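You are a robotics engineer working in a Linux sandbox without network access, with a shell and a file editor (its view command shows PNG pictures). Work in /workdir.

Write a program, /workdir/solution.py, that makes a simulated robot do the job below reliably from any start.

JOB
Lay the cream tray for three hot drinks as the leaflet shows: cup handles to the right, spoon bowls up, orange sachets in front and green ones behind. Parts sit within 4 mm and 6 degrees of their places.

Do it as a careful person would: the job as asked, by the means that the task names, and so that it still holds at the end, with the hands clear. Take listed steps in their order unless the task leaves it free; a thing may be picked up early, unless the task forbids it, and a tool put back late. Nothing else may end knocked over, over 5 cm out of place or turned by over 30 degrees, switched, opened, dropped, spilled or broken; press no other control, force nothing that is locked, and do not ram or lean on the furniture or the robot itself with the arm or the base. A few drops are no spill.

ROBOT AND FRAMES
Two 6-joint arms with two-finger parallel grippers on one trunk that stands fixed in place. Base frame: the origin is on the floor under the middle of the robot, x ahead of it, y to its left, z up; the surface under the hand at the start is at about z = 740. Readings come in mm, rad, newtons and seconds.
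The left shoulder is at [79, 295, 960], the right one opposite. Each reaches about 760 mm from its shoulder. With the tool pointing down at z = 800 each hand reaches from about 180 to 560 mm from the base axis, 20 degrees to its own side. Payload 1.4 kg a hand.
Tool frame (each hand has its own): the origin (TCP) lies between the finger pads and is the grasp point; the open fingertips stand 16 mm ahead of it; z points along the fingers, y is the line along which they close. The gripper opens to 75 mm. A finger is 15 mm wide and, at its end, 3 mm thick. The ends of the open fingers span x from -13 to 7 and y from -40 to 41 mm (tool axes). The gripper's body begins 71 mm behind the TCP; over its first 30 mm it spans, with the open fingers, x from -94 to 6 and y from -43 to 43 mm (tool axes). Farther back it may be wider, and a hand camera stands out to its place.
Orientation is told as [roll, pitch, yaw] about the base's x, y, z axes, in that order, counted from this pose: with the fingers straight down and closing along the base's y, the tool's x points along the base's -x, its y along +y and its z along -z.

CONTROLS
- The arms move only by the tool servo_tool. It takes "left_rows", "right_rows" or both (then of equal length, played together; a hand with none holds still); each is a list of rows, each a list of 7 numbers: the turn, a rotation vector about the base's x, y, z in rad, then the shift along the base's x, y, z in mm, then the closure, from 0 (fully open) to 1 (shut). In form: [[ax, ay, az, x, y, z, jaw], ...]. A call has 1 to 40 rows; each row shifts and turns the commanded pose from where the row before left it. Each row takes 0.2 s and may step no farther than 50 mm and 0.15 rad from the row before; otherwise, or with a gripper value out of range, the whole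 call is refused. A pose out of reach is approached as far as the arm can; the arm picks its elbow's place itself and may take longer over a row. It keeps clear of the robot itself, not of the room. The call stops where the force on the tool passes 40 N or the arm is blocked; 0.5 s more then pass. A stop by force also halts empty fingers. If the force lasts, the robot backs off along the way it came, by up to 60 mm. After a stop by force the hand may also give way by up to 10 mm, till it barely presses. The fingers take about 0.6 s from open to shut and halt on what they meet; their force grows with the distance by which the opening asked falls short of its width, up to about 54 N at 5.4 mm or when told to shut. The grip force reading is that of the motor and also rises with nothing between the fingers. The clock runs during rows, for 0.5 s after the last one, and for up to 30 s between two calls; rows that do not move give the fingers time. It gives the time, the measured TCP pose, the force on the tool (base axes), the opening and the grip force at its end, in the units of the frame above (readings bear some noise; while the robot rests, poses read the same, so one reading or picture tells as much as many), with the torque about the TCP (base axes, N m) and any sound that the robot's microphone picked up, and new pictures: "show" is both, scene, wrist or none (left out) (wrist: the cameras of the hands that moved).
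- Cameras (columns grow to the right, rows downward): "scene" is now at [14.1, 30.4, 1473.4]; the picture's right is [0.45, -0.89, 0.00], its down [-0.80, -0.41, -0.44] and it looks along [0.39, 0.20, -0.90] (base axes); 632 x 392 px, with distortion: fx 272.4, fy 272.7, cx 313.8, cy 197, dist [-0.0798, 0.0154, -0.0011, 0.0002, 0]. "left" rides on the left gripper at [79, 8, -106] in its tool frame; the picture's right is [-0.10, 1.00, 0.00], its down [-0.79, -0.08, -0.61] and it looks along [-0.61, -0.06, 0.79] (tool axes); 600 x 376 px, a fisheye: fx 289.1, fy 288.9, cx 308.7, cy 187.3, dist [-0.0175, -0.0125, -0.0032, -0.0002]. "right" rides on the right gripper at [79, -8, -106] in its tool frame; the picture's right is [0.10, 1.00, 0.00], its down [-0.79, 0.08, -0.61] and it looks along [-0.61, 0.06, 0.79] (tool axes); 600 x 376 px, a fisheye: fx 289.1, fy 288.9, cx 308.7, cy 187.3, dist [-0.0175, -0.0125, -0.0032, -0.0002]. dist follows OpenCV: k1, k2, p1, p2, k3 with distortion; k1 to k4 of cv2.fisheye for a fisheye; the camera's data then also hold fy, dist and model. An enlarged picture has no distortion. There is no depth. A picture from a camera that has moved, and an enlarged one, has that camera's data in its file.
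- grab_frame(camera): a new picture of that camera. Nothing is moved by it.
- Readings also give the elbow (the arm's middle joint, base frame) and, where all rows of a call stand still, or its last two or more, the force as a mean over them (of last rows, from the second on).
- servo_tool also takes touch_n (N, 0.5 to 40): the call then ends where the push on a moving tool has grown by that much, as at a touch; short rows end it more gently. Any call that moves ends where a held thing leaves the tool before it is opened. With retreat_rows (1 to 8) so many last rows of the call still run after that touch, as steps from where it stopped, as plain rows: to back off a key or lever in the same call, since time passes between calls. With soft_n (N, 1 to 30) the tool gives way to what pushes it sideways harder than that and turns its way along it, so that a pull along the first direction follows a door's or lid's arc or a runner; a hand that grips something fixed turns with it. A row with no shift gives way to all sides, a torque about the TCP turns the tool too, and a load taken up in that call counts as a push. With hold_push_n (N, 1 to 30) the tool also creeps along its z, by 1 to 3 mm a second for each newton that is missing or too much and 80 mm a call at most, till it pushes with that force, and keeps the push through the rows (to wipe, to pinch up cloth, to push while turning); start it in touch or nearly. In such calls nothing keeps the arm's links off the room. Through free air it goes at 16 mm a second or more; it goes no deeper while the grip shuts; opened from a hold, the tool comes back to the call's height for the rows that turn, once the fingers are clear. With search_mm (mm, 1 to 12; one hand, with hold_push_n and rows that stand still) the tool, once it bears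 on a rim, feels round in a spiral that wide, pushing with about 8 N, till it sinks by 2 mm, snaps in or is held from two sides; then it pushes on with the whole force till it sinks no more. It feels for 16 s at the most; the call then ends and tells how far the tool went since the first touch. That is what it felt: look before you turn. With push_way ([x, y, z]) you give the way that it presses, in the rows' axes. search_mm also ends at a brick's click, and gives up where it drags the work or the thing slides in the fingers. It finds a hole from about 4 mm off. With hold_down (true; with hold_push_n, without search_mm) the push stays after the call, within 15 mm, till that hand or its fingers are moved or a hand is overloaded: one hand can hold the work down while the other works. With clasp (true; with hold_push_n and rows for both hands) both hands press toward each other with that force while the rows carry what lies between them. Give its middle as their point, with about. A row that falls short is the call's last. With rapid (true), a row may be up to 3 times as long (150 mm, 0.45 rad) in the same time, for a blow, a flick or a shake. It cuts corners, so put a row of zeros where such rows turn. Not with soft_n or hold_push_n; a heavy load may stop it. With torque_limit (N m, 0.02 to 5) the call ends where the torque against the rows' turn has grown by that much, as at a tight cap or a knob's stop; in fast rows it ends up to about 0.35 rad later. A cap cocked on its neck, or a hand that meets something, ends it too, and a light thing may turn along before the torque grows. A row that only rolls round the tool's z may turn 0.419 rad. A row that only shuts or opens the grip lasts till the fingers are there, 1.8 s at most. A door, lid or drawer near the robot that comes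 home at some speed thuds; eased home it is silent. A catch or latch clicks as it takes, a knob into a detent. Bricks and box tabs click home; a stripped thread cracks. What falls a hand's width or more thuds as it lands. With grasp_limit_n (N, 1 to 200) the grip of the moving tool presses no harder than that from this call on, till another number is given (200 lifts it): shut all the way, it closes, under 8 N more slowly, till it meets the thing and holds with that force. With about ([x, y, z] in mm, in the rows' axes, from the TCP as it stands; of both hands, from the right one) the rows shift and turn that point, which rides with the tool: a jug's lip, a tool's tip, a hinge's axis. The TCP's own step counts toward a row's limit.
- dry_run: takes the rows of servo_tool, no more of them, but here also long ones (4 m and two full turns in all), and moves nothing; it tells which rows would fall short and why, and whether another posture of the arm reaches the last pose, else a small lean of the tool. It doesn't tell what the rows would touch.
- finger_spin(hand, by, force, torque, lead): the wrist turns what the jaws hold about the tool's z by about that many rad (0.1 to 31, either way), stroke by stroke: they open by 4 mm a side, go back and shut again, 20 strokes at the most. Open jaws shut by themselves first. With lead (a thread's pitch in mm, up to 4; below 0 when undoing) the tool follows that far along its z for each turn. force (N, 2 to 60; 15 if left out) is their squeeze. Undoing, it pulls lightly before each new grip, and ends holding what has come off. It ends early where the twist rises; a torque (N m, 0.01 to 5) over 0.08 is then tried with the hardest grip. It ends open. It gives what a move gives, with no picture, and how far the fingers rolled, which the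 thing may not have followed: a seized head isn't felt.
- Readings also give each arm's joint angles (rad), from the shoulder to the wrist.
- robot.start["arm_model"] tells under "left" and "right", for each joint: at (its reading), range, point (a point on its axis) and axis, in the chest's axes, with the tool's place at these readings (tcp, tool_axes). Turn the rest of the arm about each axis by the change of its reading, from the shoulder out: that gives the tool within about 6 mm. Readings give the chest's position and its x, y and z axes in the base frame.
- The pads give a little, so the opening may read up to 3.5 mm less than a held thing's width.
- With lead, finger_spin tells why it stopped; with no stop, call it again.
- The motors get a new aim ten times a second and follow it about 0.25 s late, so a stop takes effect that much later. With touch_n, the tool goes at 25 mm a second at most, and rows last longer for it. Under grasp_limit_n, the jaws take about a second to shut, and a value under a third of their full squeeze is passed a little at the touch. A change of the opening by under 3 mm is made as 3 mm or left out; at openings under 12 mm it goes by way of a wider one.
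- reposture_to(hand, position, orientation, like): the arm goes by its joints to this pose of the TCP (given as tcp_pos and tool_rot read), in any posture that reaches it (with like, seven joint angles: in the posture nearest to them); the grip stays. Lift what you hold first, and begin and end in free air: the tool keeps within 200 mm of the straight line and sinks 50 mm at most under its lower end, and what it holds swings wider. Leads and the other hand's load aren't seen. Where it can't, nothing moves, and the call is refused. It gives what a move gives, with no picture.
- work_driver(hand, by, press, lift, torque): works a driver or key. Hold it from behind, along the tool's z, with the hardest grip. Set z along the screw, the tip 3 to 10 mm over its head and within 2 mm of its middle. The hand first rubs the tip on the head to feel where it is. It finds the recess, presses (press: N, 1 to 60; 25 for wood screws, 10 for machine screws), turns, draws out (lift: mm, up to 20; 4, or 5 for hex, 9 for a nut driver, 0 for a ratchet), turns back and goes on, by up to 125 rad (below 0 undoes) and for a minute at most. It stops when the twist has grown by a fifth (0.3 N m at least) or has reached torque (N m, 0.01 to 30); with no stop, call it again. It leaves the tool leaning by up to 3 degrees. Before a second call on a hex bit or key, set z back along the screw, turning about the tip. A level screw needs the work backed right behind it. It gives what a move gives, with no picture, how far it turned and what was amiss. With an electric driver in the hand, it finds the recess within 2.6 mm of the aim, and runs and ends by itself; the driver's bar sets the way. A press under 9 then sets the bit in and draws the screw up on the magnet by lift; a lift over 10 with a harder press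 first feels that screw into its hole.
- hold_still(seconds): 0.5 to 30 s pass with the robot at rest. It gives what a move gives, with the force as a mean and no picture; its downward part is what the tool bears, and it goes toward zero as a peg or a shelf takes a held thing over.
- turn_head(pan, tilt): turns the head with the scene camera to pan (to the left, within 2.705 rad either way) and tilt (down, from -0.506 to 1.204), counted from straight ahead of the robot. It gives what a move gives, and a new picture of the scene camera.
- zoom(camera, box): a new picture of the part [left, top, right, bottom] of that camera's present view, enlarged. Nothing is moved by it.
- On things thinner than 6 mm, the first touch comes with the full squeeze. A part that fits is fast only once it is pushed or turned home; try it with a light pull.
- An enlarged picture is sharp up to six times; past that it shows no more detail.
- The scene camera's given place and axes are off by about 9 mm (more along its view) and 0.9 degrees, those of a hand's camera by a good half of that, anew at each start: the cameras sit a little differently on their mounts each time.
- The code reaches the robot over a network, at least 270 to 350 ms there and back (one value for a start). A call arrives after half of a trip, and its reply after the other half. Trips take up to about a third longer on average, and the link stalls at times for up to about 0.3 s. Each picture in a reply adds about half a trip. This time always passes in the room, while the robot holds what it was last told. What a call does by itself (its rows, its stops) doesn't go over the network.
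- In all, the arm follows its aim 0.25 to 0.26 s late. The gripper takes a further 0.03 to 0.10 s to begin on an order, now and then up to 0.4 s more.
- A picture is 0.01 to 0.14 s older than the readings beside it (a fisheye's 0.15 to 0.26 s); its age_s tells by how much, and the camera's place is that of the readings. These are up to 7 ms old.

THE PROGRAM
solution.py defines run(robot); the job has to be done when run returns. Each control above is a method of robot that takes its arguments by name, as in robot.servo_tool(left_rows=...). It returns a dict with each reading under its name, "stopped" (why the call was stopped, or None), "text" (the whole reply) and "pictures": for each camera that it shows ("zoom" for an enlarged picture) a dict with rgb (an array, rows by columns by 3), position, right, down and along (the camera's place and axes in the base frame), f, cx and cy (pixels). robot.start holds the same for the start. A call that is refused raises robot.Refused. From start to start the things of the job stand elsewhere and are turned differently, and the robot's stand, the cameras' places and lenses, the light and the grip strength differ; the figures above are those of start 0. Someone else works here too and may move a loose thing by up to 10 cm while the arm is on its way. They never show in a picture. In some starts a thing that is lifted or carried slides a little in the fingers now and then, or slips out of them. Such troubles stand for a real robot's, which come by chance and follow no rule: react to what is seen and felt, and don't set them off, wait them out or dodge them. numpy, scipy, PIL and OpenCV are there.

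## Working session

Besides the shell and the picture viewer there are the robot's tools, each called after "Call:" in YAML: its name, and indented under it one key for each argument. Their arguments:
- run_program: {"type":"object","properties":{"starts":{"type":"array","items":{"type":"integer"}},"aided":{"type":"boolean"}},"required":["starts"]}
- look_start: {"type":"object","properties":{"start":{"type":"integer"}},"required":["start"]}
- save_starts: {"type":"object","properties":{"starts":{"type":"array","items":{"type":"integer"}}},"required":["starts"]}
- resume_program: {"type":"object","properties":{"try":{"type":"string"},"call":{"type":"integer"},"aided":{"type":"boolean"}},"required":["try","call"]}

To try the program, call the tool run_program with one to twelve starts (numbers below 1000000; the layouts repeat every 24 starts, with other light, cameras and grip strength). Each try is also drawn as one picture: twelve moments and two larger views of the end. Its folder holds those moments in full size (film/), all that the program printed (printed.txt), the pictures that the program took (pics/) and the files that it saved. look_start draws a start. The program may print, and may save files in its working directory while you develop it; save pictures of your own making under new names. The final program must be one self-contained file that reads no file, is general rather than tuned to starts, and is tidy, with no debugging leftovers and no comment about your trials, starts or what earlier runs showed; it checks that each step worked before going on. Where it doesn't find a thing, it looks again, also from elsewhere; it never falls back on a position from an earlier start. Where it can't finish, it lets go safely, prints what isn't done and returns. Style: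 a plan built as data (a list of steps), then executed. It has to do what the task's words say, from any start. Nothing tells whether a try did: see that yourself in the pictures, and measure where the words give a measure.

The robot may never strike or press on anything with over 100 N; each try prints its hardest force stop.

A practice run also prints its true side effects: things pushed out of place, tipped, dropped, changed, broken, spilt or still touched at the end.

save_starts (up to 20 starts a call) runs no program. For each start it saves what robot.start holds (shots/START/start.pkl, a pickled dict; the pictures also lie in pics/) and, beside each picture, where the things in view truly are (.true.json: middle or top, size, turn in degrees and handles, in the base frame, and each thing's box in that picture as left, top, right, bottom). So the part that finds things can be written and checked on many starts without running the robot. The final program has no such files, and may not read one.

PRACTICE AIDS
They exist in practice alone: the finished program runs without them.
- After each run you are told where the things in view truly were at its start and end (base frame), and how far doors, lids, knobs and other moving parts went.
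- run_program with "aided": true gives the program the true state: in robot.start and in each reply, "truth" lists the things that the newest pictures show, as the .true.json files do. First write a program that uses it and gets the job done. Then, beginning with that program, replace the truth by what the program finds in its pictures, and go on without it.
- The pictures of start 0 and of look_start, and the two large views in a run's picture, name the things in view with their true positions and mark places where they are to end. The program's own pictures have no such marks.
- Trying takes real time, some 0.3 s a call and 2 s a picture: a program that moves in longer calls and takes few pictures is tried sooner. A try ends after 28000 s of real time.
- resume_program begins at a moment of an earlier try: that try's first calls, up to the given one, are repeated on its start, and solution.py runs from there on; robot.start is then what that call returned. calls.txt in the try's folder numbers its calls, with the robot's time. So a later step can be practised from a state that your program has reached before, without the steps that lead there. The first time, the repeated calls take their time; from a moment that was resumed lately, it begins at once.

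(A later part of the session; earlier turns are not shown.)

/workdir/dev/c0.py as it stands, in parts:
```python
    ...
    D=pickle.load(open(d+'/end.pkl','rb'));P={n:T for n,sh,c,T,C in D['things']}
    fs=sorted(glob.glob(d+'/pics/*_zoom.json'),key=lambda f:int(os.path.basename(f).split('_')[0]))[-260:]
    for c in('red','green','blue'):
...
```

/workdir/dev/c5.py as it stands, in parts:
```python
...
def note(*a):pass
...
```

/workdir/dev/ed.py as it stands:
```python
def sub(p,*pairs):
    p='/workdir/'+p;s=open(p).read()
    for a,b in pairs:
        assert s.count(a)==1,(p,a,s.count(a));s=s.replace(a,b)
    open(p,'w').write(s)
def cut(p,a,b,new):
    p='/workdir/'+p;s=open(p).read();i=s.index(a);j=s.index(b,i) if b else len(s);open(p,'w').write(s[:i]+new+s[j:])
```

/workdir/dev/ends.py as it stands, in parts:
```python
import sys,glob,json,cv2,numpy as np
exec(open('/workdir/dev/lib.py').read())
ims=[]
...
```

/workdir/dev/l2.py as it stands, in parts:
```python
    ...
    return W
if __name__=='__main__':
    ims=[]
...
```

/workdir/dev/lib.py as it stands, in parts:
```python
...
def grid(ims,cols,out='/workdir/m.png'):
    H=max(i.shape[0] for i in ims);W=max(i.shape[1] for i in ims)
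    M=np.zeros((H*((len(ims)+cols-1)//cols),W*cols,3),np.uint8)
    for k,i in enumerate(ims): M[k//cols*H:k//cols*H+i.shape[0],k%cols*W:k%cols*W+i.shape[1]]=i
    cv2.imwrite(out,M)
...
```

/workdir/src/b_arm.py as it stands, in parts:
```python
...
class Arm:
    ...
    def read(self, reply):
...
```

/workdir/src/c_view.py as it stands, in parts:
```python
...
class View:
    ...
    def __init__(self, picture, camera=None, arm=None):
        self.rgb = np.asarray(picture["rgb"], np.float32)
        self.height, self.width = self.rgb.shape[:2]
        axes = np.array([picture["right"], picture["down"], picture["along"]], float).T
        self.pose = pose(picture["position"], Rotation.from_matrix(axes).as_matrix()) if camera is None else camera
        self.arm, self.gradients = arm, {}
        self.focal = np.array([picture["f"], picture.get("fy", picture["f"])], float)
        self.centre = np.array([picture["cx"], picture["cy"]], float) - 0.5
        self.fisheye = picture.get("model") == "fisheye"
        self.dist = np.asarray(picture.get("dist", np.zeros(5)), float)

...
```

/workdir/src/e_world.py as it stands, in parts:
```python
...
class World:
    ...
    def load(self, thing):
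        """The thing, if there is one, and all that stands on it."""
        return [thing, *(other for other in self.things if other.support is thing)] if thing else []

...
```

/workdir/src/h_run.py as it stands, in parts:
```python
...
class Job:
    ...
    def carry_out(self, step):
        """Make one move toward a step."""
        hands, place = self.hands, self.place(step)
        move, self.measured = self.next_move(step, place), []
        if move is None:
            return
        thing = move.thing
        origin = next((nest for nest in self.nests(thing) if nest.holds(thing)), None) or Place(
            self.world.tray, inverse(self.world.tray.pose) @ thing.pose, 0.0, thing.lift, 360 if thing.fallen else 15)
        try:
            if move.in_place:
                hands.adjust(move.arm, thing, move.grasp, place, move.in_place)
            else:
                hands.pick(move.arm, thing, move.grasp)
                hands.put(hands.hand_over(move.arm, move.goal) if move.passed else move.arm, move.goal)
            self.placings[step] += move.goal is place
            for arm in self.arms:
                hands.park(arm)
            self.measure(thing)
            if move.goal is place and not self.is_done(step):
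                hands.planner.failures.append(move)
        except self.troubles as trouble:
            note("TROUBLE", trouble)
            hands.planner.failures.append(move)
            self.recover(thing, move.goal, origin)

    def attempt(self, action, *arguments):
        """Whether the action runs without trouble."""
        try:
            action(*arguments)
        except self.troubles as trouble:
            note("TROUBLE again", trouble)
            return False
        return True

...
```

View /workdir/m.png

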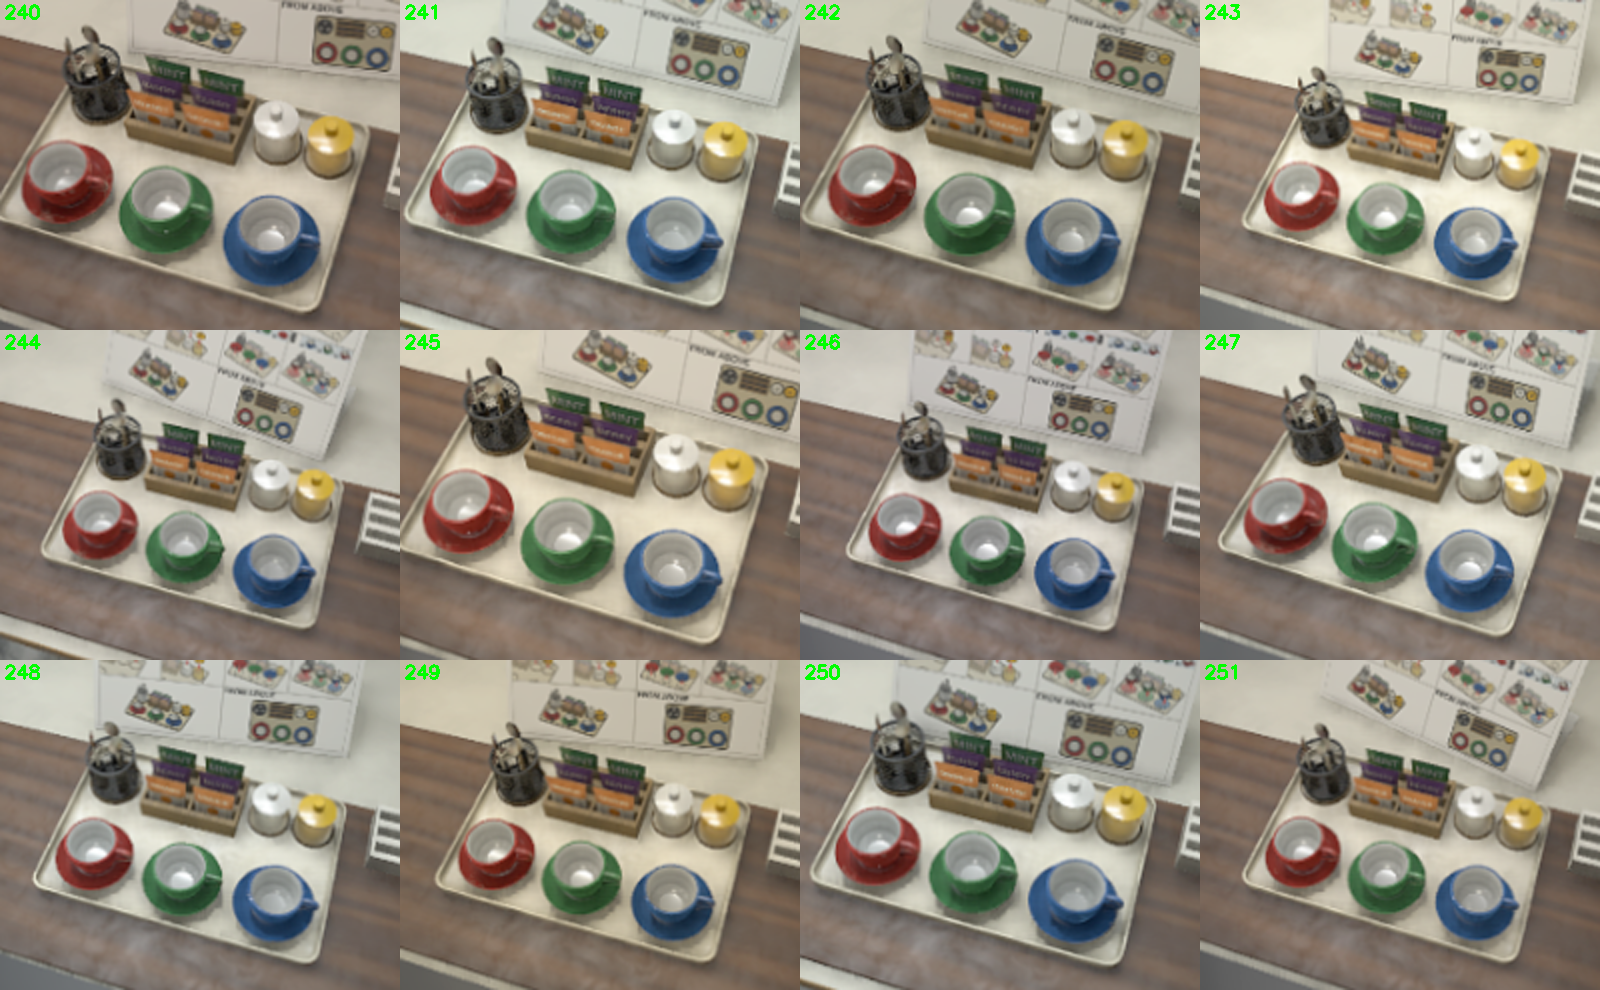

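```bash
cd /workdir; cat > dev/pano.py <<'EOF'
import sys,glob,json,os,cv2,numpy as np
exec(open('/workdir/dev/lib.py').read())
def reviews(d):
    fs=sorted(glob.glob(d+'/pics/*_zoom.json'),key=lambda f:int(os.path.basename(f).split('_')[0]));J=[json.load(open(f)) for f in fs]
    head=[(f,j) for f,j in zip(fs,J) if j['position'][2]>1300]
    key=lambda j:np.r_[j['f'],j['cx'],j['cy'],np.multiply(j['along'],300)]
    pairs=[(a,b) for a,b in zip(head,head[1:]) if a[1]['f']<700 and b[1]['f']<700]
    ks=np.array([np.r_[key(a[1]),key(b[1])] for a,b in pairs]);n=(np.abs(ks[:,None]-ks).max(-1)<2).sum(1);ref=ks[n.argmax()]
    return [(a[0],b[0]) for (a,b),k in zip(pairs,ks) if np.abs(k-ref).max()<2]
if __name__=='__main__':
    if sys.argv[1]=='count':
        for d in sorted(glob.glob(f'runs/{sys.argv[2]}_start*')): print(d,len(reviews(d)))
    else:
        R=reviews('runs/'+sys.argv[1])[int(sys.argv[2]):int(sys.argv[3])];ims=[]
        for a,b in R:
            im=np.hstack([cv2.imread(f[:-5]+'.png') for f in(a,b)]);h=im.shape[0];im=im[int(.12*h):int(.82*h)];s=540/im.shape[1]
            im=cv2.resize((255*(im/255)**.7).astype(np.uint8),None,fx=s,fy=s,interpolation=cv2.INTER_AREA);cv2.putText(im,os.path.basename(a).split('_')[0],(3,14),0,.5,(0,0,255),1);ims.append(im)
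        grid(ims,3)
EOF
python3 dev/pano.py count 047; python3 dev/pano.py 047_start241 0 18
```

```text
runs/047_start240 26
runs/047_start241 33
runs/047_start242 25
runs/047_start243 28
runs/047_start244 25
runs/047_start245 26
runs/047_start246 27
runs/047_start247 25
runs/047_start248 27
runs/047_start249 26
runs/047_start250 33
runs/047_start251 24
```

View /workdir/m.png

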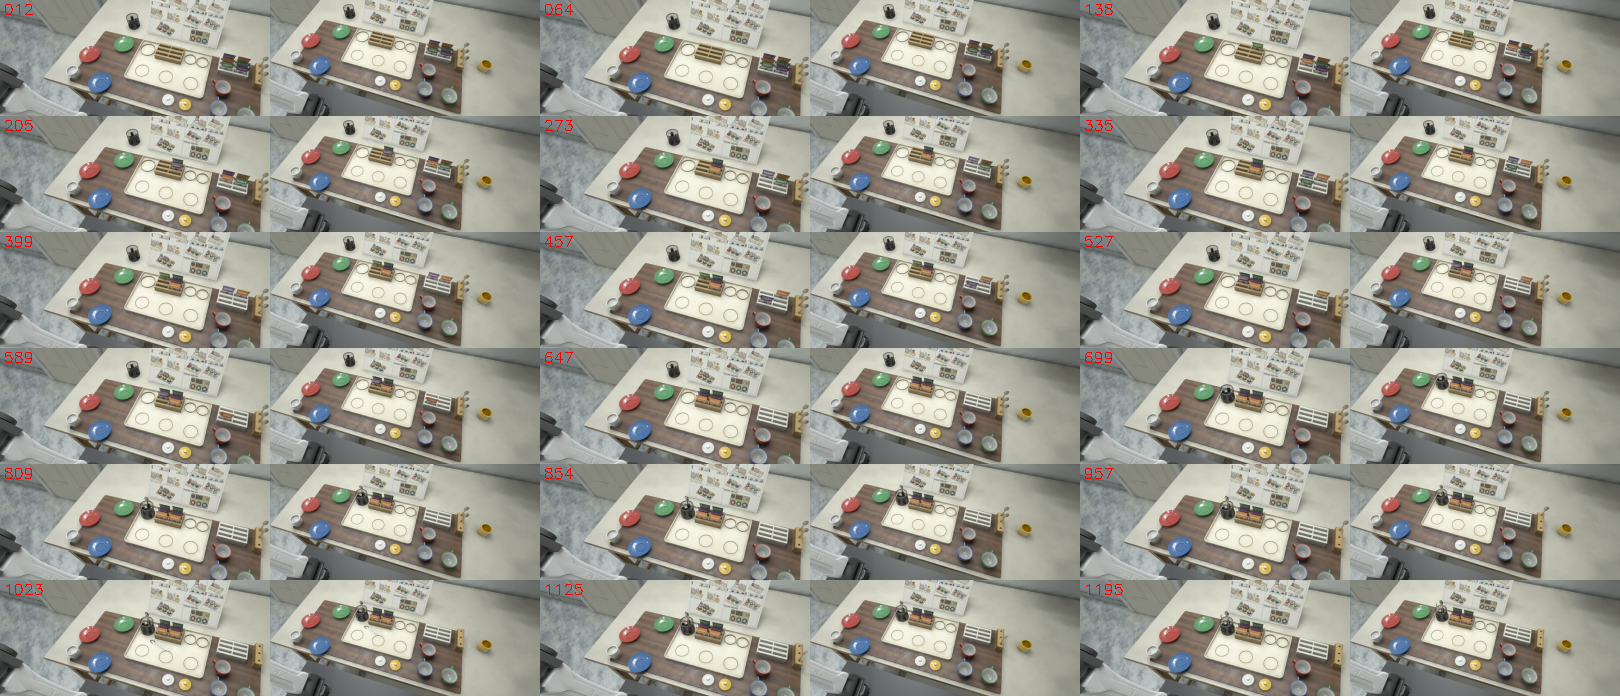

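```bash
cd /workdir; cat > dev/p2.py <<'EOF'
exec(open('/workdir/dev/pano.py').read().split("if __name__")[0])
ims=[]
for spec in sys.argv[1:]:
    run,a,b=spec.split(':')
    for f,_ in reviews('runs/'+run)[int(a):int(b)]:
        im=cv2.imread(f[:-5]+'.png');h,w=im.shape[:2];im=im[int(.22*h):int(.76*h),int(.2*w):];s=320/im.shape[1]
        im=cv2.resize((255*(im/255)**.8).astype(np.uint8),None,fx=s,fy=s,interpolation=cv2.INTER_AREA);cv2.putText(im,run[-3:]+' '+os.path.basename(f).split('_')[0],(3,14),0,.5,(0,0,255),1);ims.append(im)
grid(ims,5)
EOF
python3 dev/p2.py 047_start241:13:33 047_start250:11:33
```

```text
(no output)
```

View /workdir/m.png

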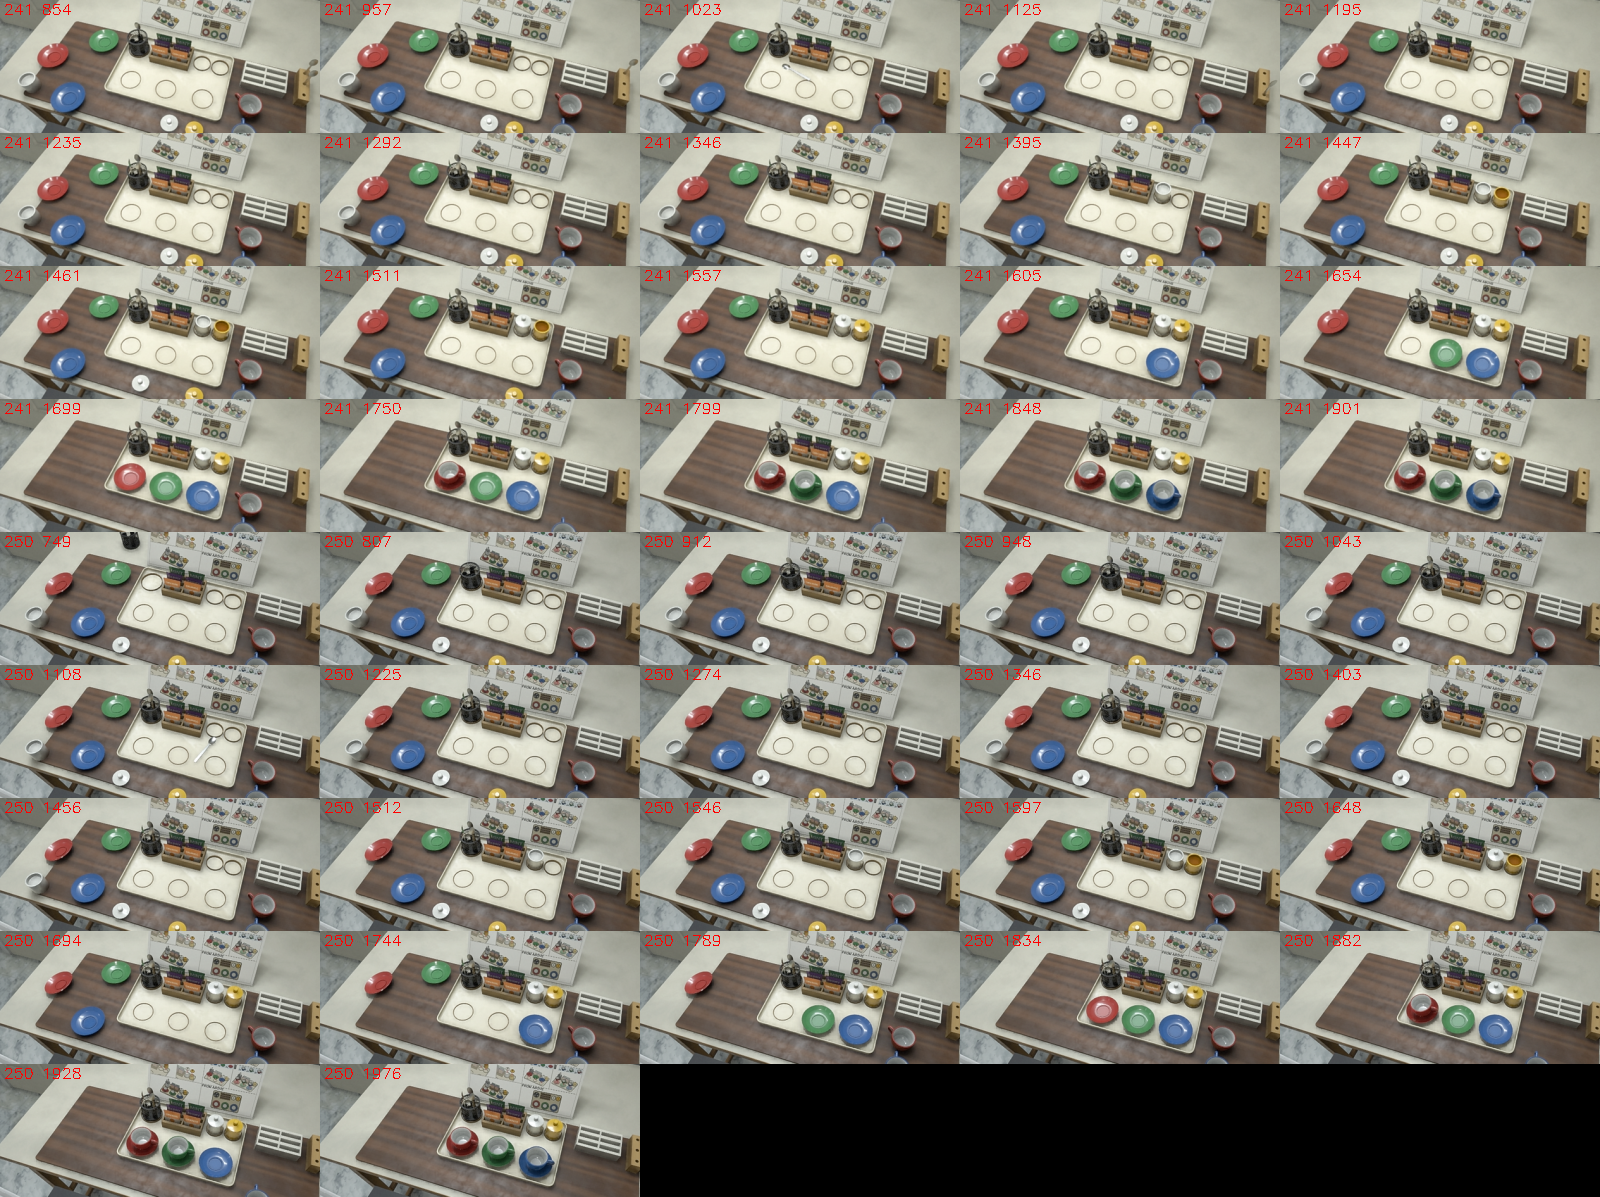

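```bash
cd /workdir/dev; cat > e.py <<'EOF'
exec(open('ed.py').read())
sub('src/h_run.py',
('''            note("TROUBLE", trouble)
''','''            note("TROUBLE", trouble)
            print("Trouble:", trouble)
'''),
('''            note("TROUBLE again", trouble)
''','''            note("TROUBLE again", trouble)
            print("Trouble:", trouble)
'''))
EOF
python3 e.py; cd ..; python3 dev/tidy.py /workdir/solution.py; diff solution.py dev/final_1235.py; python3 -c "import solution"; cp solution.py dev/final_1315.py; cp -r src src_bak_1315
```

```text
unused ['run', '__len__', '__getitem__', '__lt__', '_']
2816 lines; long: 0
2748,2749c2748
<         except self.troubles as trouble:
<             print("Trouble:", trouble)
---
>         except self.troubles:
2757,2758c2756
<         except self.troubles as trouble:
<             print("Trouble:", trouble)
---
>         except self.troubles:
```

Call:
run_program:
  starts: [252,253,254,255,256,257,258,259,260,261,262,263]

```text
start 252: the program ran to its end; ended at 2846 s after 1457 calls; force stops 0; side effects: none; picture: runs/048_start252/film.png
truly, at the start (base frame, mm): cream guest tray middle [470.0, 170.0, 768.0], turned -90.0 degrees; red saucer middle [432.0, 674.0, 750.0], turned -14.0 degrees; red cup middle [416.0, -95.0, 775.0], turned 60.0 degrees; green saucer middle [708.0, 490.0, 750.0], turned -84.0 degrees; green cup middle [330.0, -225.0, 775.0], turned -36.0 degrees; blue saucer middle [364.0, 454.0, 759.0], turned 68.0 degrees; blue cup middle [317.0, -100.0, 775.0], turned 10.0 degrees; small mesh holder middle [619.0, 695.0, 776.0], turned 16.0 degrees; little spoon middle [494.0, -262.0, 814.0], turned -90.0 degrees; little spoon middle [536.0, -262.0,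 814.0], turned -90.0 degrees; little spoon middle [578.0, -262.0, 814.0], turned -90.0 degrees; green sachet middle [548.0, -177.0, 794.0], turned -90.0 degrees; green sachet middle [521.0, -107.0, 794.0], turned -90.0 degrees; purple sachet middle [575.0, -107.0, 794.0], turned -90.0 degrees; purple sachet middle [521.0, -177.0, 794.0], turned -90.0 degrees; orange sachet middle [575.0, -177.0, 794.0], turned -90.0 degrees
truly, at the end (base frame, mm): cream guest tray middle [470.0, 170.0, 768.0], turned -90.0 degrees; red saucer middle [408.0, 298.0, 763.0], turned -75.0 degrees; red cup middle [408.0, 286.0, 784.0], turned -92.0 degrees; green saucer middle [408.0, 170.0, 763.0], turned -144.0 degrees; green cup middle [408.0, 158.0, 784.0], turned -89.0 degrees; blue saucer middle [408.0, 42.0, 763.0], turned 53.0 degrees; blue cup middle [409.0, 32.0, 784.0], turned -91.0 degrees; small mesh holder middle [542.0, 318.0, 789.0], turned 29.0 degrees; little spoon middle [562.0, 319.0, 818.0], turned -87.0 degrees; little spoon middle [531.0, 300.0, 818.0], turned 149.0 degrees; little spoon middle [532.0, 335.0, 818.0], turned 29.0 degrees; green sachet middle [570.0, 226.0, 795.0], turned -90.0 degrees; green sachet middle [568.0, 156.0, 795.0], turned -90.0 degrees; purple sachet middle [543.0, 227.0, 795.0], turned -90.0 degrees; purple sachet middle [541.0, 156.0, 795.0], turned -90.0 degrees; orange sachet middle [515.0, 226.0, 795.0], turned -90.0 degrees

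start 253: the program ran to its end; ended at 3542 s after 1871 calls; force stops 0; side effects: none; picture: runs/048_start253/film.png
truly, at the start (base frame, mm): cream guest tray middle [470.0, 120.0, 768.0], turned -90.0 degrees; red saucer middle [410.0, 515.0, 759.0], turned -90.0 degrees; red cup middle [416.0, -145.0, 775.0], turned 60.0 degrees; green saucer middle [715.0, 418.0, 750.0], turned 171.0 degrees; green cup middle [316.0, -268.0, 775.0], turned -15.0 degrees; blue saucer middle [315.0, 405.0, 759.0], turned -90.0 degrees; blue cup middle [317.0, -150.0, 775.0], turned 10.0 degrees; small mesh holder middle [533.0, 592.0, 783.0], turned 5.0 degrees; little spoon middle [493.0, -312.0, 814.0], turned -90.0 degrees; little spoon middle [535.0, -312.0, 814.0], turned -90.0 degrees; little spoon middle [577.0, -312.0, 814.0], turned -90.0 degrees; green sachet middle [548.0, -227.0, 794.0], turned -90.0 degrees; green sachet middle [521.0, -157.0, 794.0], turned -90.0 degrees; purple sachet middle [575.0, -157.0, 794.0], turned -90.0 degrees; purple sachet middle [521.0, -227.0, 794.0], turned -90.0 degrees; orange sachet middle [575.0, -227.0, 794.0], turned -90.0 degrees
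truly, at the end (base frame, mm): cream guest tray middle [470.0, 120.0, 768.0], turned -90.0 degrees; red saucer middle [408.0, 248.0, 763.0], turned -121.0 degrees; red cup middle [407.0, 237.0, 784.0], turned -91.0 degrees; green saucer middle [408.0, 120.0, 763.0], turned 127.0 degrees; green cup middle [408.0, 108.0, 784.0], turned -89.0 degrees; blue saucer middle [408.0, -8.0, 763.0], turned -91.0 degrees; blue cup middle [407.0, -20.0, 784.0], turned -87.0 degrees; small mesh holder middle [541.0, 270.0, 789.0], turned 31.0 degrees; little spoon middle [560.0, 270.0, 818.0], turned -91.0 degrees; little spoon middle [532.0, 252.0, 818.0], turned 150.0 degrees; little spoon middle [532.0, 288.0, 818.0], turned 30.0 degrees; green sachet middle [566.0, 176.0, 795.0], turned -90.0 degrees; green sachet middle [569.0, 106.0, 795.0], turned -90.0 degrees; purple sachet middle [542.0, 176.0, 795.0], turned -90.0 degrees; purple sachet middle [542.0, 104.0, 795.0], turned -90.0 degrees; orange sachet middle [515.0, 105.0, 795.0], turned -90.0 degrees
Trouble: the holder is not where it should be
Trouble: the spoon does not go down into its place

start 254: the program ran to its end; ended at 3333 s after 1786 calls; force stops 0; side effects: none; picture: runs/048_start254/film.png
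truly, at the start (base frame, mm): cream guest tray middle [469.0, 141.0, 768.0], turned -90.0 degrees; red saucer middle [414.0, 591.0, 759.0], turned -174.0 degrees; red cup middle [415.0, -123.0, 775.0], turned 60.0 degrees; green saucer middle [535.0, 431.0, 759.0], turned -90.0 degrees; green cup middle [316.0, -247.0, 775.0], turned -15.0 degrees; blue saucer middle [315.0, 426.0, 759.0], turned -90.0 degrees; blue cup middle [316.0, -129.0, 775.0], turned 10.0 degrees; small mesh holder middle [664.0, 544.0, 776.0], turned 55.0 degrees; little spoon middle [493.0, -291.0, 814.0], turned -90.0 degrees; little spoon middle [535.0, -291.0, 814.0], turned -90.0 degrees; green sachet middle [547.0, -206.0, 794.0], turned -90.0 degrees; green sachet middle [520.0, -136.0, 794.0], turned -90.0 degrees; purple sachet middle [574.0, -136.0, 794.0], turned -90.0 degrees; purple sachet middle [520.0, -206.0, 794.0], turned -90.0 degrees; orange sachet middle [574.0, -206.0, 794.0], turned -90.0 degrees; orange sachet middle [547.0, -136.0, 794.0], turned -90.0 degrees
truly, at the end (base frame, mm): cream guest tray middle [470.0, 141.0, 768.0], turned -90.0 degrees; red saucer middle [407.0, 269.0, 763.0], turned 152.0 degrees; red cup middle [409.0, 258.0, 784.0], turned -90.0 degrees; green saucer middle [407.0, 141.0, 763.0], turned -150.0 degrees; green cup middle [406.0, 129.0, 784.0], turned -91.0 degrees; blue saucer middle [408.0, 13.0, 763.0], turned -105.0 degrees; blue cup middle [406.0, 2.0, 784.0], turned -90.0 degrees; small mesh holder middle [542.0, 290.0, 789.0], turned 32.0 degrees; little spoon middle [532.0, 272.0, 818.0], turned 151.0 degrees; little spoon middle [531.0, 306.0, 818.0], turned 31.0 degrees; little spoon middle [559.0, 291.0, 818.0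], turned -87.0 degrees; green sachet middle [569.0, 196.0, 795.0], turned -90.0 degrees; green sachet middle [568.0, 128.0, 795.0], turned -90.0 degrees; purple sachet middle [542.0, 198.0, 795.0], turned -90.0 degrees; purple sachet middle [541.0, 128.0, 795.0], turned -90.0 degrees; orange sachet middle [515.0, 197.0, 795.0], turned -90.0 degrees

start 255: the program ran to its end; ended at 2622 s after 1386 calls; force stops 0; side effects: none; picture: runs/048_start255/film.png
truly, at the start (base frame, mm): cream guest tray middle [420.0, 270.0, 768.0], turned -90.0 degrees; red saucer middle [388.0, 711.0, 759.0], turned -53.0 degrees; red cup middle [366.0, 5.0, 775.0], turned 60.0 degrees; green saucer middle [485.0, 560.0, 759.0], turned -90.0 degrees; green cup middle [263.0, -137.0, 775.0], turned -69.0 degrees; blue saucer middle [265.0, 555.0, 759.0], turned -90.0 degrees; blue cup middle [267.0, 0.0, 775.0], turned 10.0 degrees; small mesh holder middle [588.0, 730.0, 781.0], turned -1.0 degrees; little spoon middle [443.0, -162.0, 814.0], turned -90.0 degrees; little spoon middle [485.0, -162.0, 814.0], turned -90.0 degrees; little spoon middle [527.0, -162.0, 814.0], turned -90.0 degrees; green sachet middle [498.0, -77.0, 794.0], turned -90.0 degrees; green sachet middle [471.0, -7.0, 794.0], turned -90.0 degrees; purple sachet middle [525.0, -7.0, 794.0], turned -90.0 degrees; purple sachet middle [471.0, -77.0, 794.0], turned -90.0 degrees; orange sachet middle [525.0, -77.0, 794.0], turned -90.0 degrees
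truly, at the end (base frame, mm): cream guest tray middle [420.0, 270.0, 768.0], turned -90.0 degrees; red saucer middle [358.0, 398.0, 763.0], turned -128.0 degrees; red cup middle [359.0, 385.0, 784.0], turned -90.0 degrees; green saucer middle [358.0, 270.0, 763.0], turned 179.0 degrees; green cup middle [357.0, 258.0, 784.0], turned -91.0 degrees; blue saucer middle [358.0, 142.0, 763.0], turned -136.0 degrees; blue cup middle [357.0, 132.0, 784.0], turned -89.0 degrees; small mesh holder middle [491.0, 419.0, 789.0], turned 31.0 degrees; little spoon middle [509.0, 419.0, 818.0], turned -89.0 degrees; little spoon middle [481.0, 401.0, 818.0], turned 150.0 degrees; little spoon middle [482.0, 437.0, 818.0], turned 31.0 degrees; green sachet middle [520.0, 326.0, 795.0], turned -90.0 degrees; green sachet middle [519.0, 256.0, 795.0], turned -90.0 degrees; purple sachet middle [491.0, 325.0, 795.0], turned -90.0 degrees; purple sachet middle [492.0, 256.0, 795.0], turned -90.0 degrees; orange sachet middle [465.0, 326.0, 795.0], turned -90.0 degrees

start 256: the program ran to its end; ended at 3016 s after 1610 calls; force stops 0; side effects: none; picture: runs/048_start256/film.png
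truly, at the start (base frame, mm): cream guest tray middle [418.0, 208.0, 768.0], turned -90.0 degrees; red saucer middle [364.0, 655.0, 759.0], turned 178.0 degrees; red cup middle [365.0, -57.0, 775.0], turned 60.0 degrees; green saucer middle [469.0, 487.0, 759.0], turned 88.0 degrees; green cup middle [266.0, -180.0, 775.0], turned -15.0 degrees; blue saucer middle [282.0, 497.0, 759.0], turned 109.0 degrees; blue cup middle [266.0, -62.0, 775.0], turned 10.0 degrees; small mesh holder middle [582.0, 608.0, 781.0], turned 97.0 degrees; little spoon middle [443.0, -224.0, 814.0], turned -90.0 degrees; little spoon middle [485.0, -224.0, 814.0], turned -90.0 degrees; little spoon middle [527.0, -224.0, 814.0], turned -90.0 degrees; green sachet middle [497.0, -139.0, 794.0], turned -90.0 degrees; green sachet middle [470.0, -69.0, 794.0], turned -90.0 degrees; purple sachet middle [524.0, -68.0, 794.0], turned -90.0 degrees; purple sachet middle [470.0, -139.0, 794.0], turned -90.0 degrees; orange sachet middle [524.0, -138.0, 794.0], turned -90.0 degrees
truly, at the end (base frame, mm): cream guest tray middle [418.0, 208.0, 768.0], turned -90.0 degrees; red saucer middle [356.0, 335.0, 763.0], turned 89.0 degrees; red cup middle [357.0, 323.0, 784.0], turned -89.0 degrees; green saucer middle [356.0, 208.0, 763.0], turned 12.0 degrees; green cup middle [356.0, 196.0, 784.0], turned -91.0 degrees; blue saucer middle [357.0, 80.0, 763.0], turned 79.0 degrees; blue cup middle [358.0, 67.0, 784.0], turned -89.0 degrees; small mesh holder middle [490.0, 356.0, 789.0], turned 29.0 degrees; little spoon middle [509.0, 356.0, 818.0], turned -90.0 degrees; little spoon middle [480.0, 338.0, 818.0], turned 149.0 degrees; little spoon middle [481.0, 373.0, 818.0], turned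 32.0 degrees; green sachet middle [517.0, 265.0, 795.0], turned -89.0 degrees; green sachet middle [518.0, 195.0, 795.0], turned -90.0 degrees; purple sachet middle [490.0, 266.0, 795.0], turned -89.0 degrees; purple sachet middle [491.0, 194.0, 795.0], turned -90.0 degrees; orange sachet middle [463.0, 265.0, 795.0], turned -89.0 degrees
Trouble: the white jar is not where it should be

start 257: the program ran to its end; ended at 2858 s after 1444 calls; force stops 0; side effects: none; picture: runs/048_start257/film.png
truly, at the start (base frame, mm): cream guest tray middle [420.0, 270.0, 768.0], turned -90.0 degrees; red saucer middle [365.0, 715.0, 759.0], turned 119.0 degrees; red cup middle [366.0, 5.0, 775.0], turned 60.0 degrees; green saucer middle [569.0, 580.0, 757.0], turned -16.0 degrees; green cup middle [266.0, -118.0, 775.0], turned -15.0 degrees; blue saucer middle [265.0, 555.0, 759.0], turned -90.0 degrees; blue cup middle [267.0, 0.0, 775.0], turned 10.0 degrees; small mesh holder middle [501.0, 717.0, 785.0], turned -171.0 degrees; little spoon middle [443.0, -162.0, 814.0], turned -90.0 degrees; little spoon middle [485.0, -162.0, 814.0], turned -90.0 degrees; little spoon middle [527.0, -162.0, 814.0], turned -90.0 degrees; green sachet middle [498.0, -77.0, 794.0], turned -90.0 degrees; green sachet middle [471.0, -7.0, 794.0], turned -90.0 degrees; purple sachet middle [525.0, -7.0, 794.0], turned -90.0 degrees; purple sachet middle [471.0, -77.0, 794.0], turned -90.0 degrees; orange sachet middle [525.0, -77.0, 794.0], turned -90.0 degrees
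truly, at the end (base frame, mm): cream guest tray middle [420.0, 270.0, 768.0], turned -90.0 degrees; red saucer middle [359.0, 397.0, 763.0], turned 44.0 degrees; red cup middle [359.0, 384.0, 784.0], turned -91.0 degrees; green saucer middle [358.0, 269.0, 763.0], turned -90.0 degrees; green cup middle [358.0, 258.0, 784.0], turned -91.0 degrees; blue saucer middle [358.0, 142.0, 763.0], turned -135.0 degrees; blue cup middle [358.0, 131.0, 784.0], turned -90.0 degrees; small mesh holder middle [492.0, 419.0, 789.0], turned 149.0 degrees; little spoon middle [513.0, 419.0, 818.0], turned -90.0 degrees; little spoon middle [481.0, 401.0, 818.0], turned 149.0 degrees; little spoon middle [482.0, 436.0, 818.0], turned 30.0 degrees; green sachet middle [519.0, 326.0, 795.0], turned -90.0 degrees; green sachet middle [519.0, 256.0, 795.0], turned -90.0 degrees; purple sachet middle [493.0, 325.0, 795.0], turned -90.0 degrees; purple sachet middle [492.0, 256.0, 795.0], turned -90.0 degrees; orange sachet middle [465.0, 325.0, 795.0], turned -90.0 degrees
Trouble: the yellow jar slipped from the right hand

start 258: the program ran to its end; ended at 3063 s after 1681 calls; force stops 0; side effects: none; picture: runs/048_start258/film.png
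truly, at the start (base frame, mm): cream guest tray middle [420.0, 120.0, 768.0], turned -90.0 degrees; red saucer middle [383.0, 589.0, 757.0], turned 153.0 degrees; red cup middle [366.0, -145.0, 775.0], turned 60.0 degrees; green saucer middle [485.0, 410.0, 759.0], turned -90.0 degrees; green cup middle [266.0, -268.0, 775.0], turned -15.0 degrees; blue saucer middle [287.0, 421.0, 759.0], turned 110.0 degrees; blue cup middle [267.0, -150.0, 775.0], turned 10.0 degrees; small mesh holder middle [534.0, 628.0, 776.0], turned -21.0 degrees; little spoon middle [443.0, -312.0, 814.0], turned -90.0 degrees; little spoon middle [485.0, -312.0, 814.0], turned -90.0 degrees; little spoon middle [527.0, -312.0, 814.0], turned -90.0 degrees; green sachet middle [498.0, -227.0, 794.0], turned -90.0 degrees; green sachet middle [471.0, -157.0, 794.0], turned -90.0 degrees; purple sachet middle [525.0, -157.0, 794.0], turned -90.0 degrees; purple sachet middle [471.0, -227.0, 794.0], turned -90.0 degrees; orange sachet middle [525.0, -227.0, 794.0], turned -90.0 degrees
truly, at the end (base frame, mm): cream guest tray middle [420.0, 120.0, 768.0], turned -90.0 degrees; red saucer middle [358.0, 248.0, 763.0], turned 19.0 degrees; red cup middle [359.0, 237.0, 784.0], turned -90.0 degrees; green saucer middle [359.0, 120.0, 763.0], turned -149.0 degrees; green cup middle [358.0, 110.0, 784.0], turned -91.0 degrees; blue saucer middle [358.0, -8.0, 763.0], turned 94.0 degrees; blue cup middle [359.0, -18.0, 784.0], turned -92.0 degrees; small mesh holder middle [493.0, 269.0, 789.0], turned -89.0 degrees; little spoon middle [482.0, 252.0, 818.0], turned 151.0 degrees; little spoon middle [513.0, 270.0, 818.0], turned -89.0 degrees; little spoon middle [482.0, 286.0, 818.0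], turned 30.0 degrees; green sachet middle [519.0, 174.0, 795.0], turned -90.0 degrees; green sachet middle [520.0, 106.0, 795.0], turned -90.0 degrees; purple sachet middle [492.0, 175.0, 795.0], turned -90.0 degrees; purple sachet middle [492.0, 104.0, 795.0], turned -90.0 degrees; orange sachet middle [466.0, 106.0, 795.0], turned -90.0 degrees

start 259: the program ran to its end; ended at 3121 s after 1602 calls; force stops 0; side effects: none; picture: runs/048_start259/film.png
truly, at the start (base frame, mm): cream guest tray middle [469.0, 240.0, 768.0], turned -89.0 degrees; red saucer middle [480.0, 780.0, 750.0], turned -91.0 degrees; red cup middle [417.0, -25.0, 775.0], turned 61.0 degrees; green saucer middle [502.0, 512.0, 759.0], turned 92.0 degrees; green cup middle [319.0, -149.0, 775.0], turned -14.0 degrees; blue saucer middle [311.0, 524.0, 759.0], turned -89.0 degrees; blue cup middle [318.0, -31.0, 775.0], turned 11.0 degrees; small mesh holder middle [700.0, 599.0, 776.0], turned -66.0 degrees; little spoon middle [496.0, -191.0, 814.0], turned -89.0 degrees; little spoon middle [538.0, -191.0, 814.0], turned -89.0 degrees; little spoon middle [580.0, -191.0, 814.0], turned -89.0 degrees; green sachet middle [550.0, -106.0, 794.0], turned -89.0 degrees; green sachet middle [522.0, -36.0, 794.0], turned -89.0 degrees; purple sachet middle [576.0, -36.0, 794.0], turned -89.0 degrees; purple sachet middle [523.0, -106.0, 794.0], turned -89.0 degrees; orange sachet middle [577.0, -106.0, 794.0], turned -89.0 degrees
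truly, at the end (base frame, mm): cream guest tray middle [468.0, 240.0, 768.0], turned -89.0 degrees; red saucer middle [406.0, 368.0, 763.0], turned -150.0 degrees; red cup middle [406.0, 354.0, 784.0], turned -91.0 degrees; green saucer middle [406.0, 239.0, 763.0], turned 18.0 degrees; green cup middle [407.0, 229.0, 784.0], turned -90.0 degrees; blue saucer middle [408.0, 112.0, 763.0], turned -134.0 degrees; blue cup middle [407.0, 100.0, 784.0], turned -90.0 degrees; small mesh holder middle [538.0, 389.0, 789.0], turned -89.0 degrees; little spoon middle [557.0, 389.0, 818.0], turned -87.0 degrees; little spoon middle [530.0, 374.0, 818.0], turned 152.0 degrees; little spoon middle [529.0, 406.0, 818.0], turned 31.0 degrees; green sachet middle [564.0, 298.0, 795.0], turned -89.0 degrees; green sachet middle [565.0, 228.0, 795.0], turned -89.0 degrees; purple sachet middle [540.0, 298.0, 795.0], turned -90.0 degrees; purple sachet middle [541.0, 226.0, 795.0], turned -89.0 degrees; orange sachet middle [513.0, 298.0, 795.0], turned -89.0 degrees

start 260: the program ran to its end; ended at 3225 s after 1654 calls; force stops 0; side effects: none; picture: runs/048_start260/film.png
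truly, at the start (base frame, mm): cream guest tray middle [420.0, 170.0, 768.0], turned -90.0 degrees; red saucer middle [371.0, 596.0, 759.0], turned -10.0 degrees; red cup middle [366.0, -95.0, 775.0], turned 60.0 degrees; green saucer middle [570.0, 451.0, 757.0], turned -86.0 degrees; green cup middle [267.0, -218.0, 775.0], turned -15.0 degrees; blue saucer middle [265.0, 455.0, 759.0], turned -90.0 degrees; blue cup middle [267.0, -100.0, 775.0], turned 10.0 degrees; small mesh holder middle [557.0, 622.0, 785.0], turned -111.0 degrees; little spoon middle [444.0, -262.0, 814.0], turned -90.0 degrees; little spoon middle [486.0, -262.0, 814.0], turned -90.0 degrees; little spoon middle [528.0, -262.0, 814.0], turned -90.0 degrees; green sachet middle [498.0, -177.0, 794.0], turned -90.0 degrees; green sachet middle [471.0, -107.0, 794.0], turned -90.0 degrees; purple sachet middle [525.0, -107.0, 794.0], turned -90.0 degrees; purple sachet middle [471.0, -177.0, 794.0], turned -90.0 degrees; orange sachet middle [525.0, -177.0, 794.0], turned -90.0 degrees
truly, at the end (base frame, mm): cream guest tray middle [420.0, 170.0, 768.0], turned -90.0 degrees; red saucer middle [358.0, 298.0, 763.0], turned -86.0 degrees; red cup middle [358.0, 286.0, 784.0], turned -92.0 degrees; green saucer middle [358.0, 169.0, 763.0], turned -160.0 degrees; green cup middle [358.0, 160.0, 784.0], turned -91.0 degrees; blue saucer middle [358.0, 42.0, 763.0], turned -119.0 degrees; blue cup middle [360.0, 31.0, 784.0], turned -91.0 degrees; small mesh holder middle [492.0, 319.0, 789.0], turned -91.0 degrees; little spoon middle [511.0, 319.0, 818.0], turned -90.0 degrees; little spoon middle [481.0, 301.0, 818.0], turned 151.0 degrees; little spoon middle [483.0, 337.0, 818.0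], turned 33.0 degrees; green sachet middle [519.0, 226.0, 795.0], turned -90.0 degrees; green sachet middle [519.0, 156.0, 795.0], turned -90.0 degrees; purple sachet middle [492.0, 226.0, 795.0], turned -89.0 degrees; purple sachet middle [492.0, 156.0, 795.0], turned -90.0 degrees; orange sachet middle [465.0, 226.0, 795.0], turned -90.0 degrees

start 261: the program ran to its end; ended at 2856 s after 1438 calls; force stops 0; side effects: none; picture: runs/048_start261/film.png
truly, at the start (base frame, mm): cream guest tray middle [420.0, 270.0, 768.0], turned -90.0 degrees; red saucer middle [360.0, 665.0, 759.0], turned -90.0 degrees; red cup middle [366.0, 5.0, 775.0], turned 60.0 degrees; green saucer middle [485.0, 560.0, 759.0], turned -90.0 degrees; green cup middle [266.0, -118.0, 775.0], turned -15.0 degrees; blue saucer middle [265.0, 555.0, 759.0], turned -90.0 degrees; blue cup middle [267.0, 0.0, 775.0], turned 10.0 degrees; small mesh holder middle [726.0, 599.0, 776.0], turned 44.0 degrees; little spoon middle [444.0, -162.0, 814.0], turned -90.0 degrees; little spoon middle [486.0, -162.0, 814.0], turned -90.0 degrees; little spoon middle [528.0, -162.0, 814.0], turned -90.0 degrees; green sachet middle [498.0, -77.0, 794.0], turned -90.0 degrees; green sachet middle [471.0, -7.0, 794.0], turned -90.0 degrees; purple sachet middle [525.0, -7.0, 794.0], turned -90.0 degrees; purple sachet middle [471.0, -77.0, 794.0], turned -90.0 degrees; orange sachet middle [525.0, -77.0, 794.0], turned -90.0 degrees
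truly, at the end (base frame, mm): cream guest tray middle [420.0, 270.0, 768.0], turned -90.0 degrees; red saucer middle [359.0, 398.0, 764.0], turned -164.0 degrees; red cup middle [358.0, 385.0, 784.0], turned -90.0 degrees; green saucer middle [358.0, 270.0, 763.0], turned 165.0 degrees; green cup middle [359.0, 258.0, 784.0], turned -92.0 degrees; blue saucer middle [358.0, 142.0, 763.0], turned -135.0 degrees; blue cup middle [358.0, 132.0, 784.0], turned -89.0 degrees; small mesh holder middle [493.0, 418.0, 789.0], turned 31.0 degrees; little spoon middle [511.0, 419.0, 818.0], turned -89.0 degrees; little spoon middle [483.0, 400.0, 818.0], turned 151.0 degrees; little spoon middle [482.0, 437.0, 818.0], turned 29.0 degrees; green sachet middle [519.0, 325.0, 795.0], turned -90.0 degrees; green sachet middle [519.0, 256.0, 795.0], turned -90.0 degrees; purple sachet middle [492.0, 327.0, 795.0], turned -90.0 degrees; purple sachet middle [492.0, 256.0, 795.0], turned -90.0 degrees; orange sachet middle [465.0, 326.0, 795.0], turned -91.0 degrees

start 262: the program ran to its end; ended at 2650 s after 1447 calls; force stops 0; side effects: none; picture: runs/048_start262/film.png
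truly, at the start (base frame, mm): cream guest tray middle [470.0, 133.0, 768.0], turned -90.0 degrees; red saucer middle [380.0, 605.0, 757.0], turned -128.0 degrees; red cup middle [415.0, -132.0, 775.0], turned 60.0 degrees; green saucer middle [536.0, 423.0, 759.0], turned -90.0 degrees; green cup middle [315.0, -255.0, 775.0], turned -15.0 degrees; blue saucer middle [374.0, 422.0, 759.0], turned -122.0 degrees; blue cup middle [316.0, -136.0, 775.0], turned 10.0 degrees; small mesh holder middle [625.0, 537.0, 783.0], turned 69.0 degrees; little spoon middle [492.0, -299.0, 814.0], turned -90.0 degrees; little spoon middle [534.0, -299.0, 814.0], turned -90.0 degrees; little spoon middle [576.0, -299.0, 814.0], turned -90.0 degrees; green sachet middle [547.0, -214.0, 794.0], turned -90.0 degrees; green sachet middle [520.0, -144.0, 794.0], turned -90.0 degrees; purple sachet middle [574.0, -144.0, 794.0], turned -90.0 degrees; purple sachet middle [520.0, -214.0, 794.0], turned -90.0 degrees; orange sachet middle [574.0, -214.0, 794.0], turned -90.0 degrees
truly, at the end (base frame, mm): cream guest tray middle [470.0, 133.0, 768.0], turned -90.0 degrees; red saucer middle [407.0, 261.0, 764.0], turned 170.0 degrees; red cup middle [409.0, 250.0, 784.0], turned -91.0 degrees; green saucer middle [408.0, 133.0, 763.0], turned -152.0 degrees; green cup middle [406.0, 120.0, 784.0], turned -92.0 degrees; blue saucer middle [408.0, 5.0, 763.0], turned -136.0 degrees; blue cup middle [406.0, -6.0, 784.0], turned -91.0 degrees; small mesh holder middle [542.0, 281.0, 789.0], turned 32.0 degrees; little spoon middle [533.0, 262.0, 818.0], turned 153.0 degrees; little spoon middle [559.0, 282.0, 818.0], turned -87.0 degrees; little spoon middle [531.0, 298.0, 818.0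], turned 32.0 degrees; green sachet middle [569.0, 188.0, 795.0], turned -90.0 degrees; green sachet middle [568.0, 118.0, 795.0], turned -90.0 degrees; purple sachet middle [543.0, 189.0, 795.0], turned -90.0 degrees; purple sachet middle [541.0, 117.0, 795.0], turned -90.0 degrees; orange sachet middle [515.0, 188.0, 795.0], turned -90.0 degrees

start 263: the program ran to its end; ended at 2989 s after 1599 calls; force stops 0; side effects: none; picture: runs/048_start263/film.png
truly, at the start (base frame, mm): cream guest tray middle [470.0, 220.0, 768.0], turned -90.0 degrees; red saucer middle [410.0, 615.0, 759.0], turned -90.0 degrees; red cup middle [416.0, -45.0, 775.0], turned 60.0 degrees; green saucer middle [578.0, 554.0, 759.0], turned 57.0 degrees; green cup middle [287.0, -181.0, 775.0], turned -94.0 degrees; blue saucer middle [315.0, 505.0, 759.0], turned -90.0 degrees; blue cup middle [317.0, -50.0, 775.0], turned 10.0 degrees; small mesh holder middle [473.0, 733.0, 776.0], turned -7.0 degrees; little spoon middle [493.0, -212.0, 814.0], turned -90.0 degrees; little spoon middle [535.0, -212.0, 814.0], turned -90.0 degrees; little spoon middle [577.0, -212.0, 814.0], turned -90.0 degrees; green sachet middle [548.0, -127.0, 794.0], turned -90.0 degrees; green sachet middle [521.0, -57.0, 794.0], turned -90.0 degrees; purple sachet middle [575.0, -57.0, 794.0], turned -90.0 degrees; purple sachet middle [521.0, -127.0, 794.0], turned -90.0 degrees; orange sachet middle [575.0, -127.0, 794.0], turned -90.0 degrees
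truly, at the end (base frame, mm): cream guest tray middle [470.0, 220.0, 768.0], turned -90.0 degrees; red saucer middle [408.0, 347.0, 763.0], turned -151.0 degrees; red cup middle [409.0, 335.0, 784.0], turned -90.0 degrees; green saucer middle [408.0, 220.0, 763.0], turned -3.0 degrees; green cup middle [406.0, 207.0, 784.0], turned -90.0 degrees; blue saucer middle [408.0, 92.0, 763.0], turned -104.0 degrees; blue cup middle [406.0, 81.0, 784.0], turned -92.0 degrees; small mesh holder middle [543.0, 369.0, 789.0], turned -90.0 degrees; little spoon middle [561.0, 369.0, 818.0], turned -89.0 degrees; little spoon middle [533.0, 352.0, 818.0], turned 152.0 degrees; little spoon middle [532.0, 386.0, 818.0], turned 31.0 degrees; green sachet middle [570.0, 276.0, 795.0], turned -90.0 degrees; green sachet middle [569.0, 206.0, 795.0], turned -90.0 degrees; purple sachet middle [542.0, 276.0, 795.0], turned -90.0 degrees; purple sachet middle [543.0, 207.0, 795.0], turned -90.0 degrees; orange sachet middle [515.0, 277.0, 795.0], turned -90.0 degrees
```

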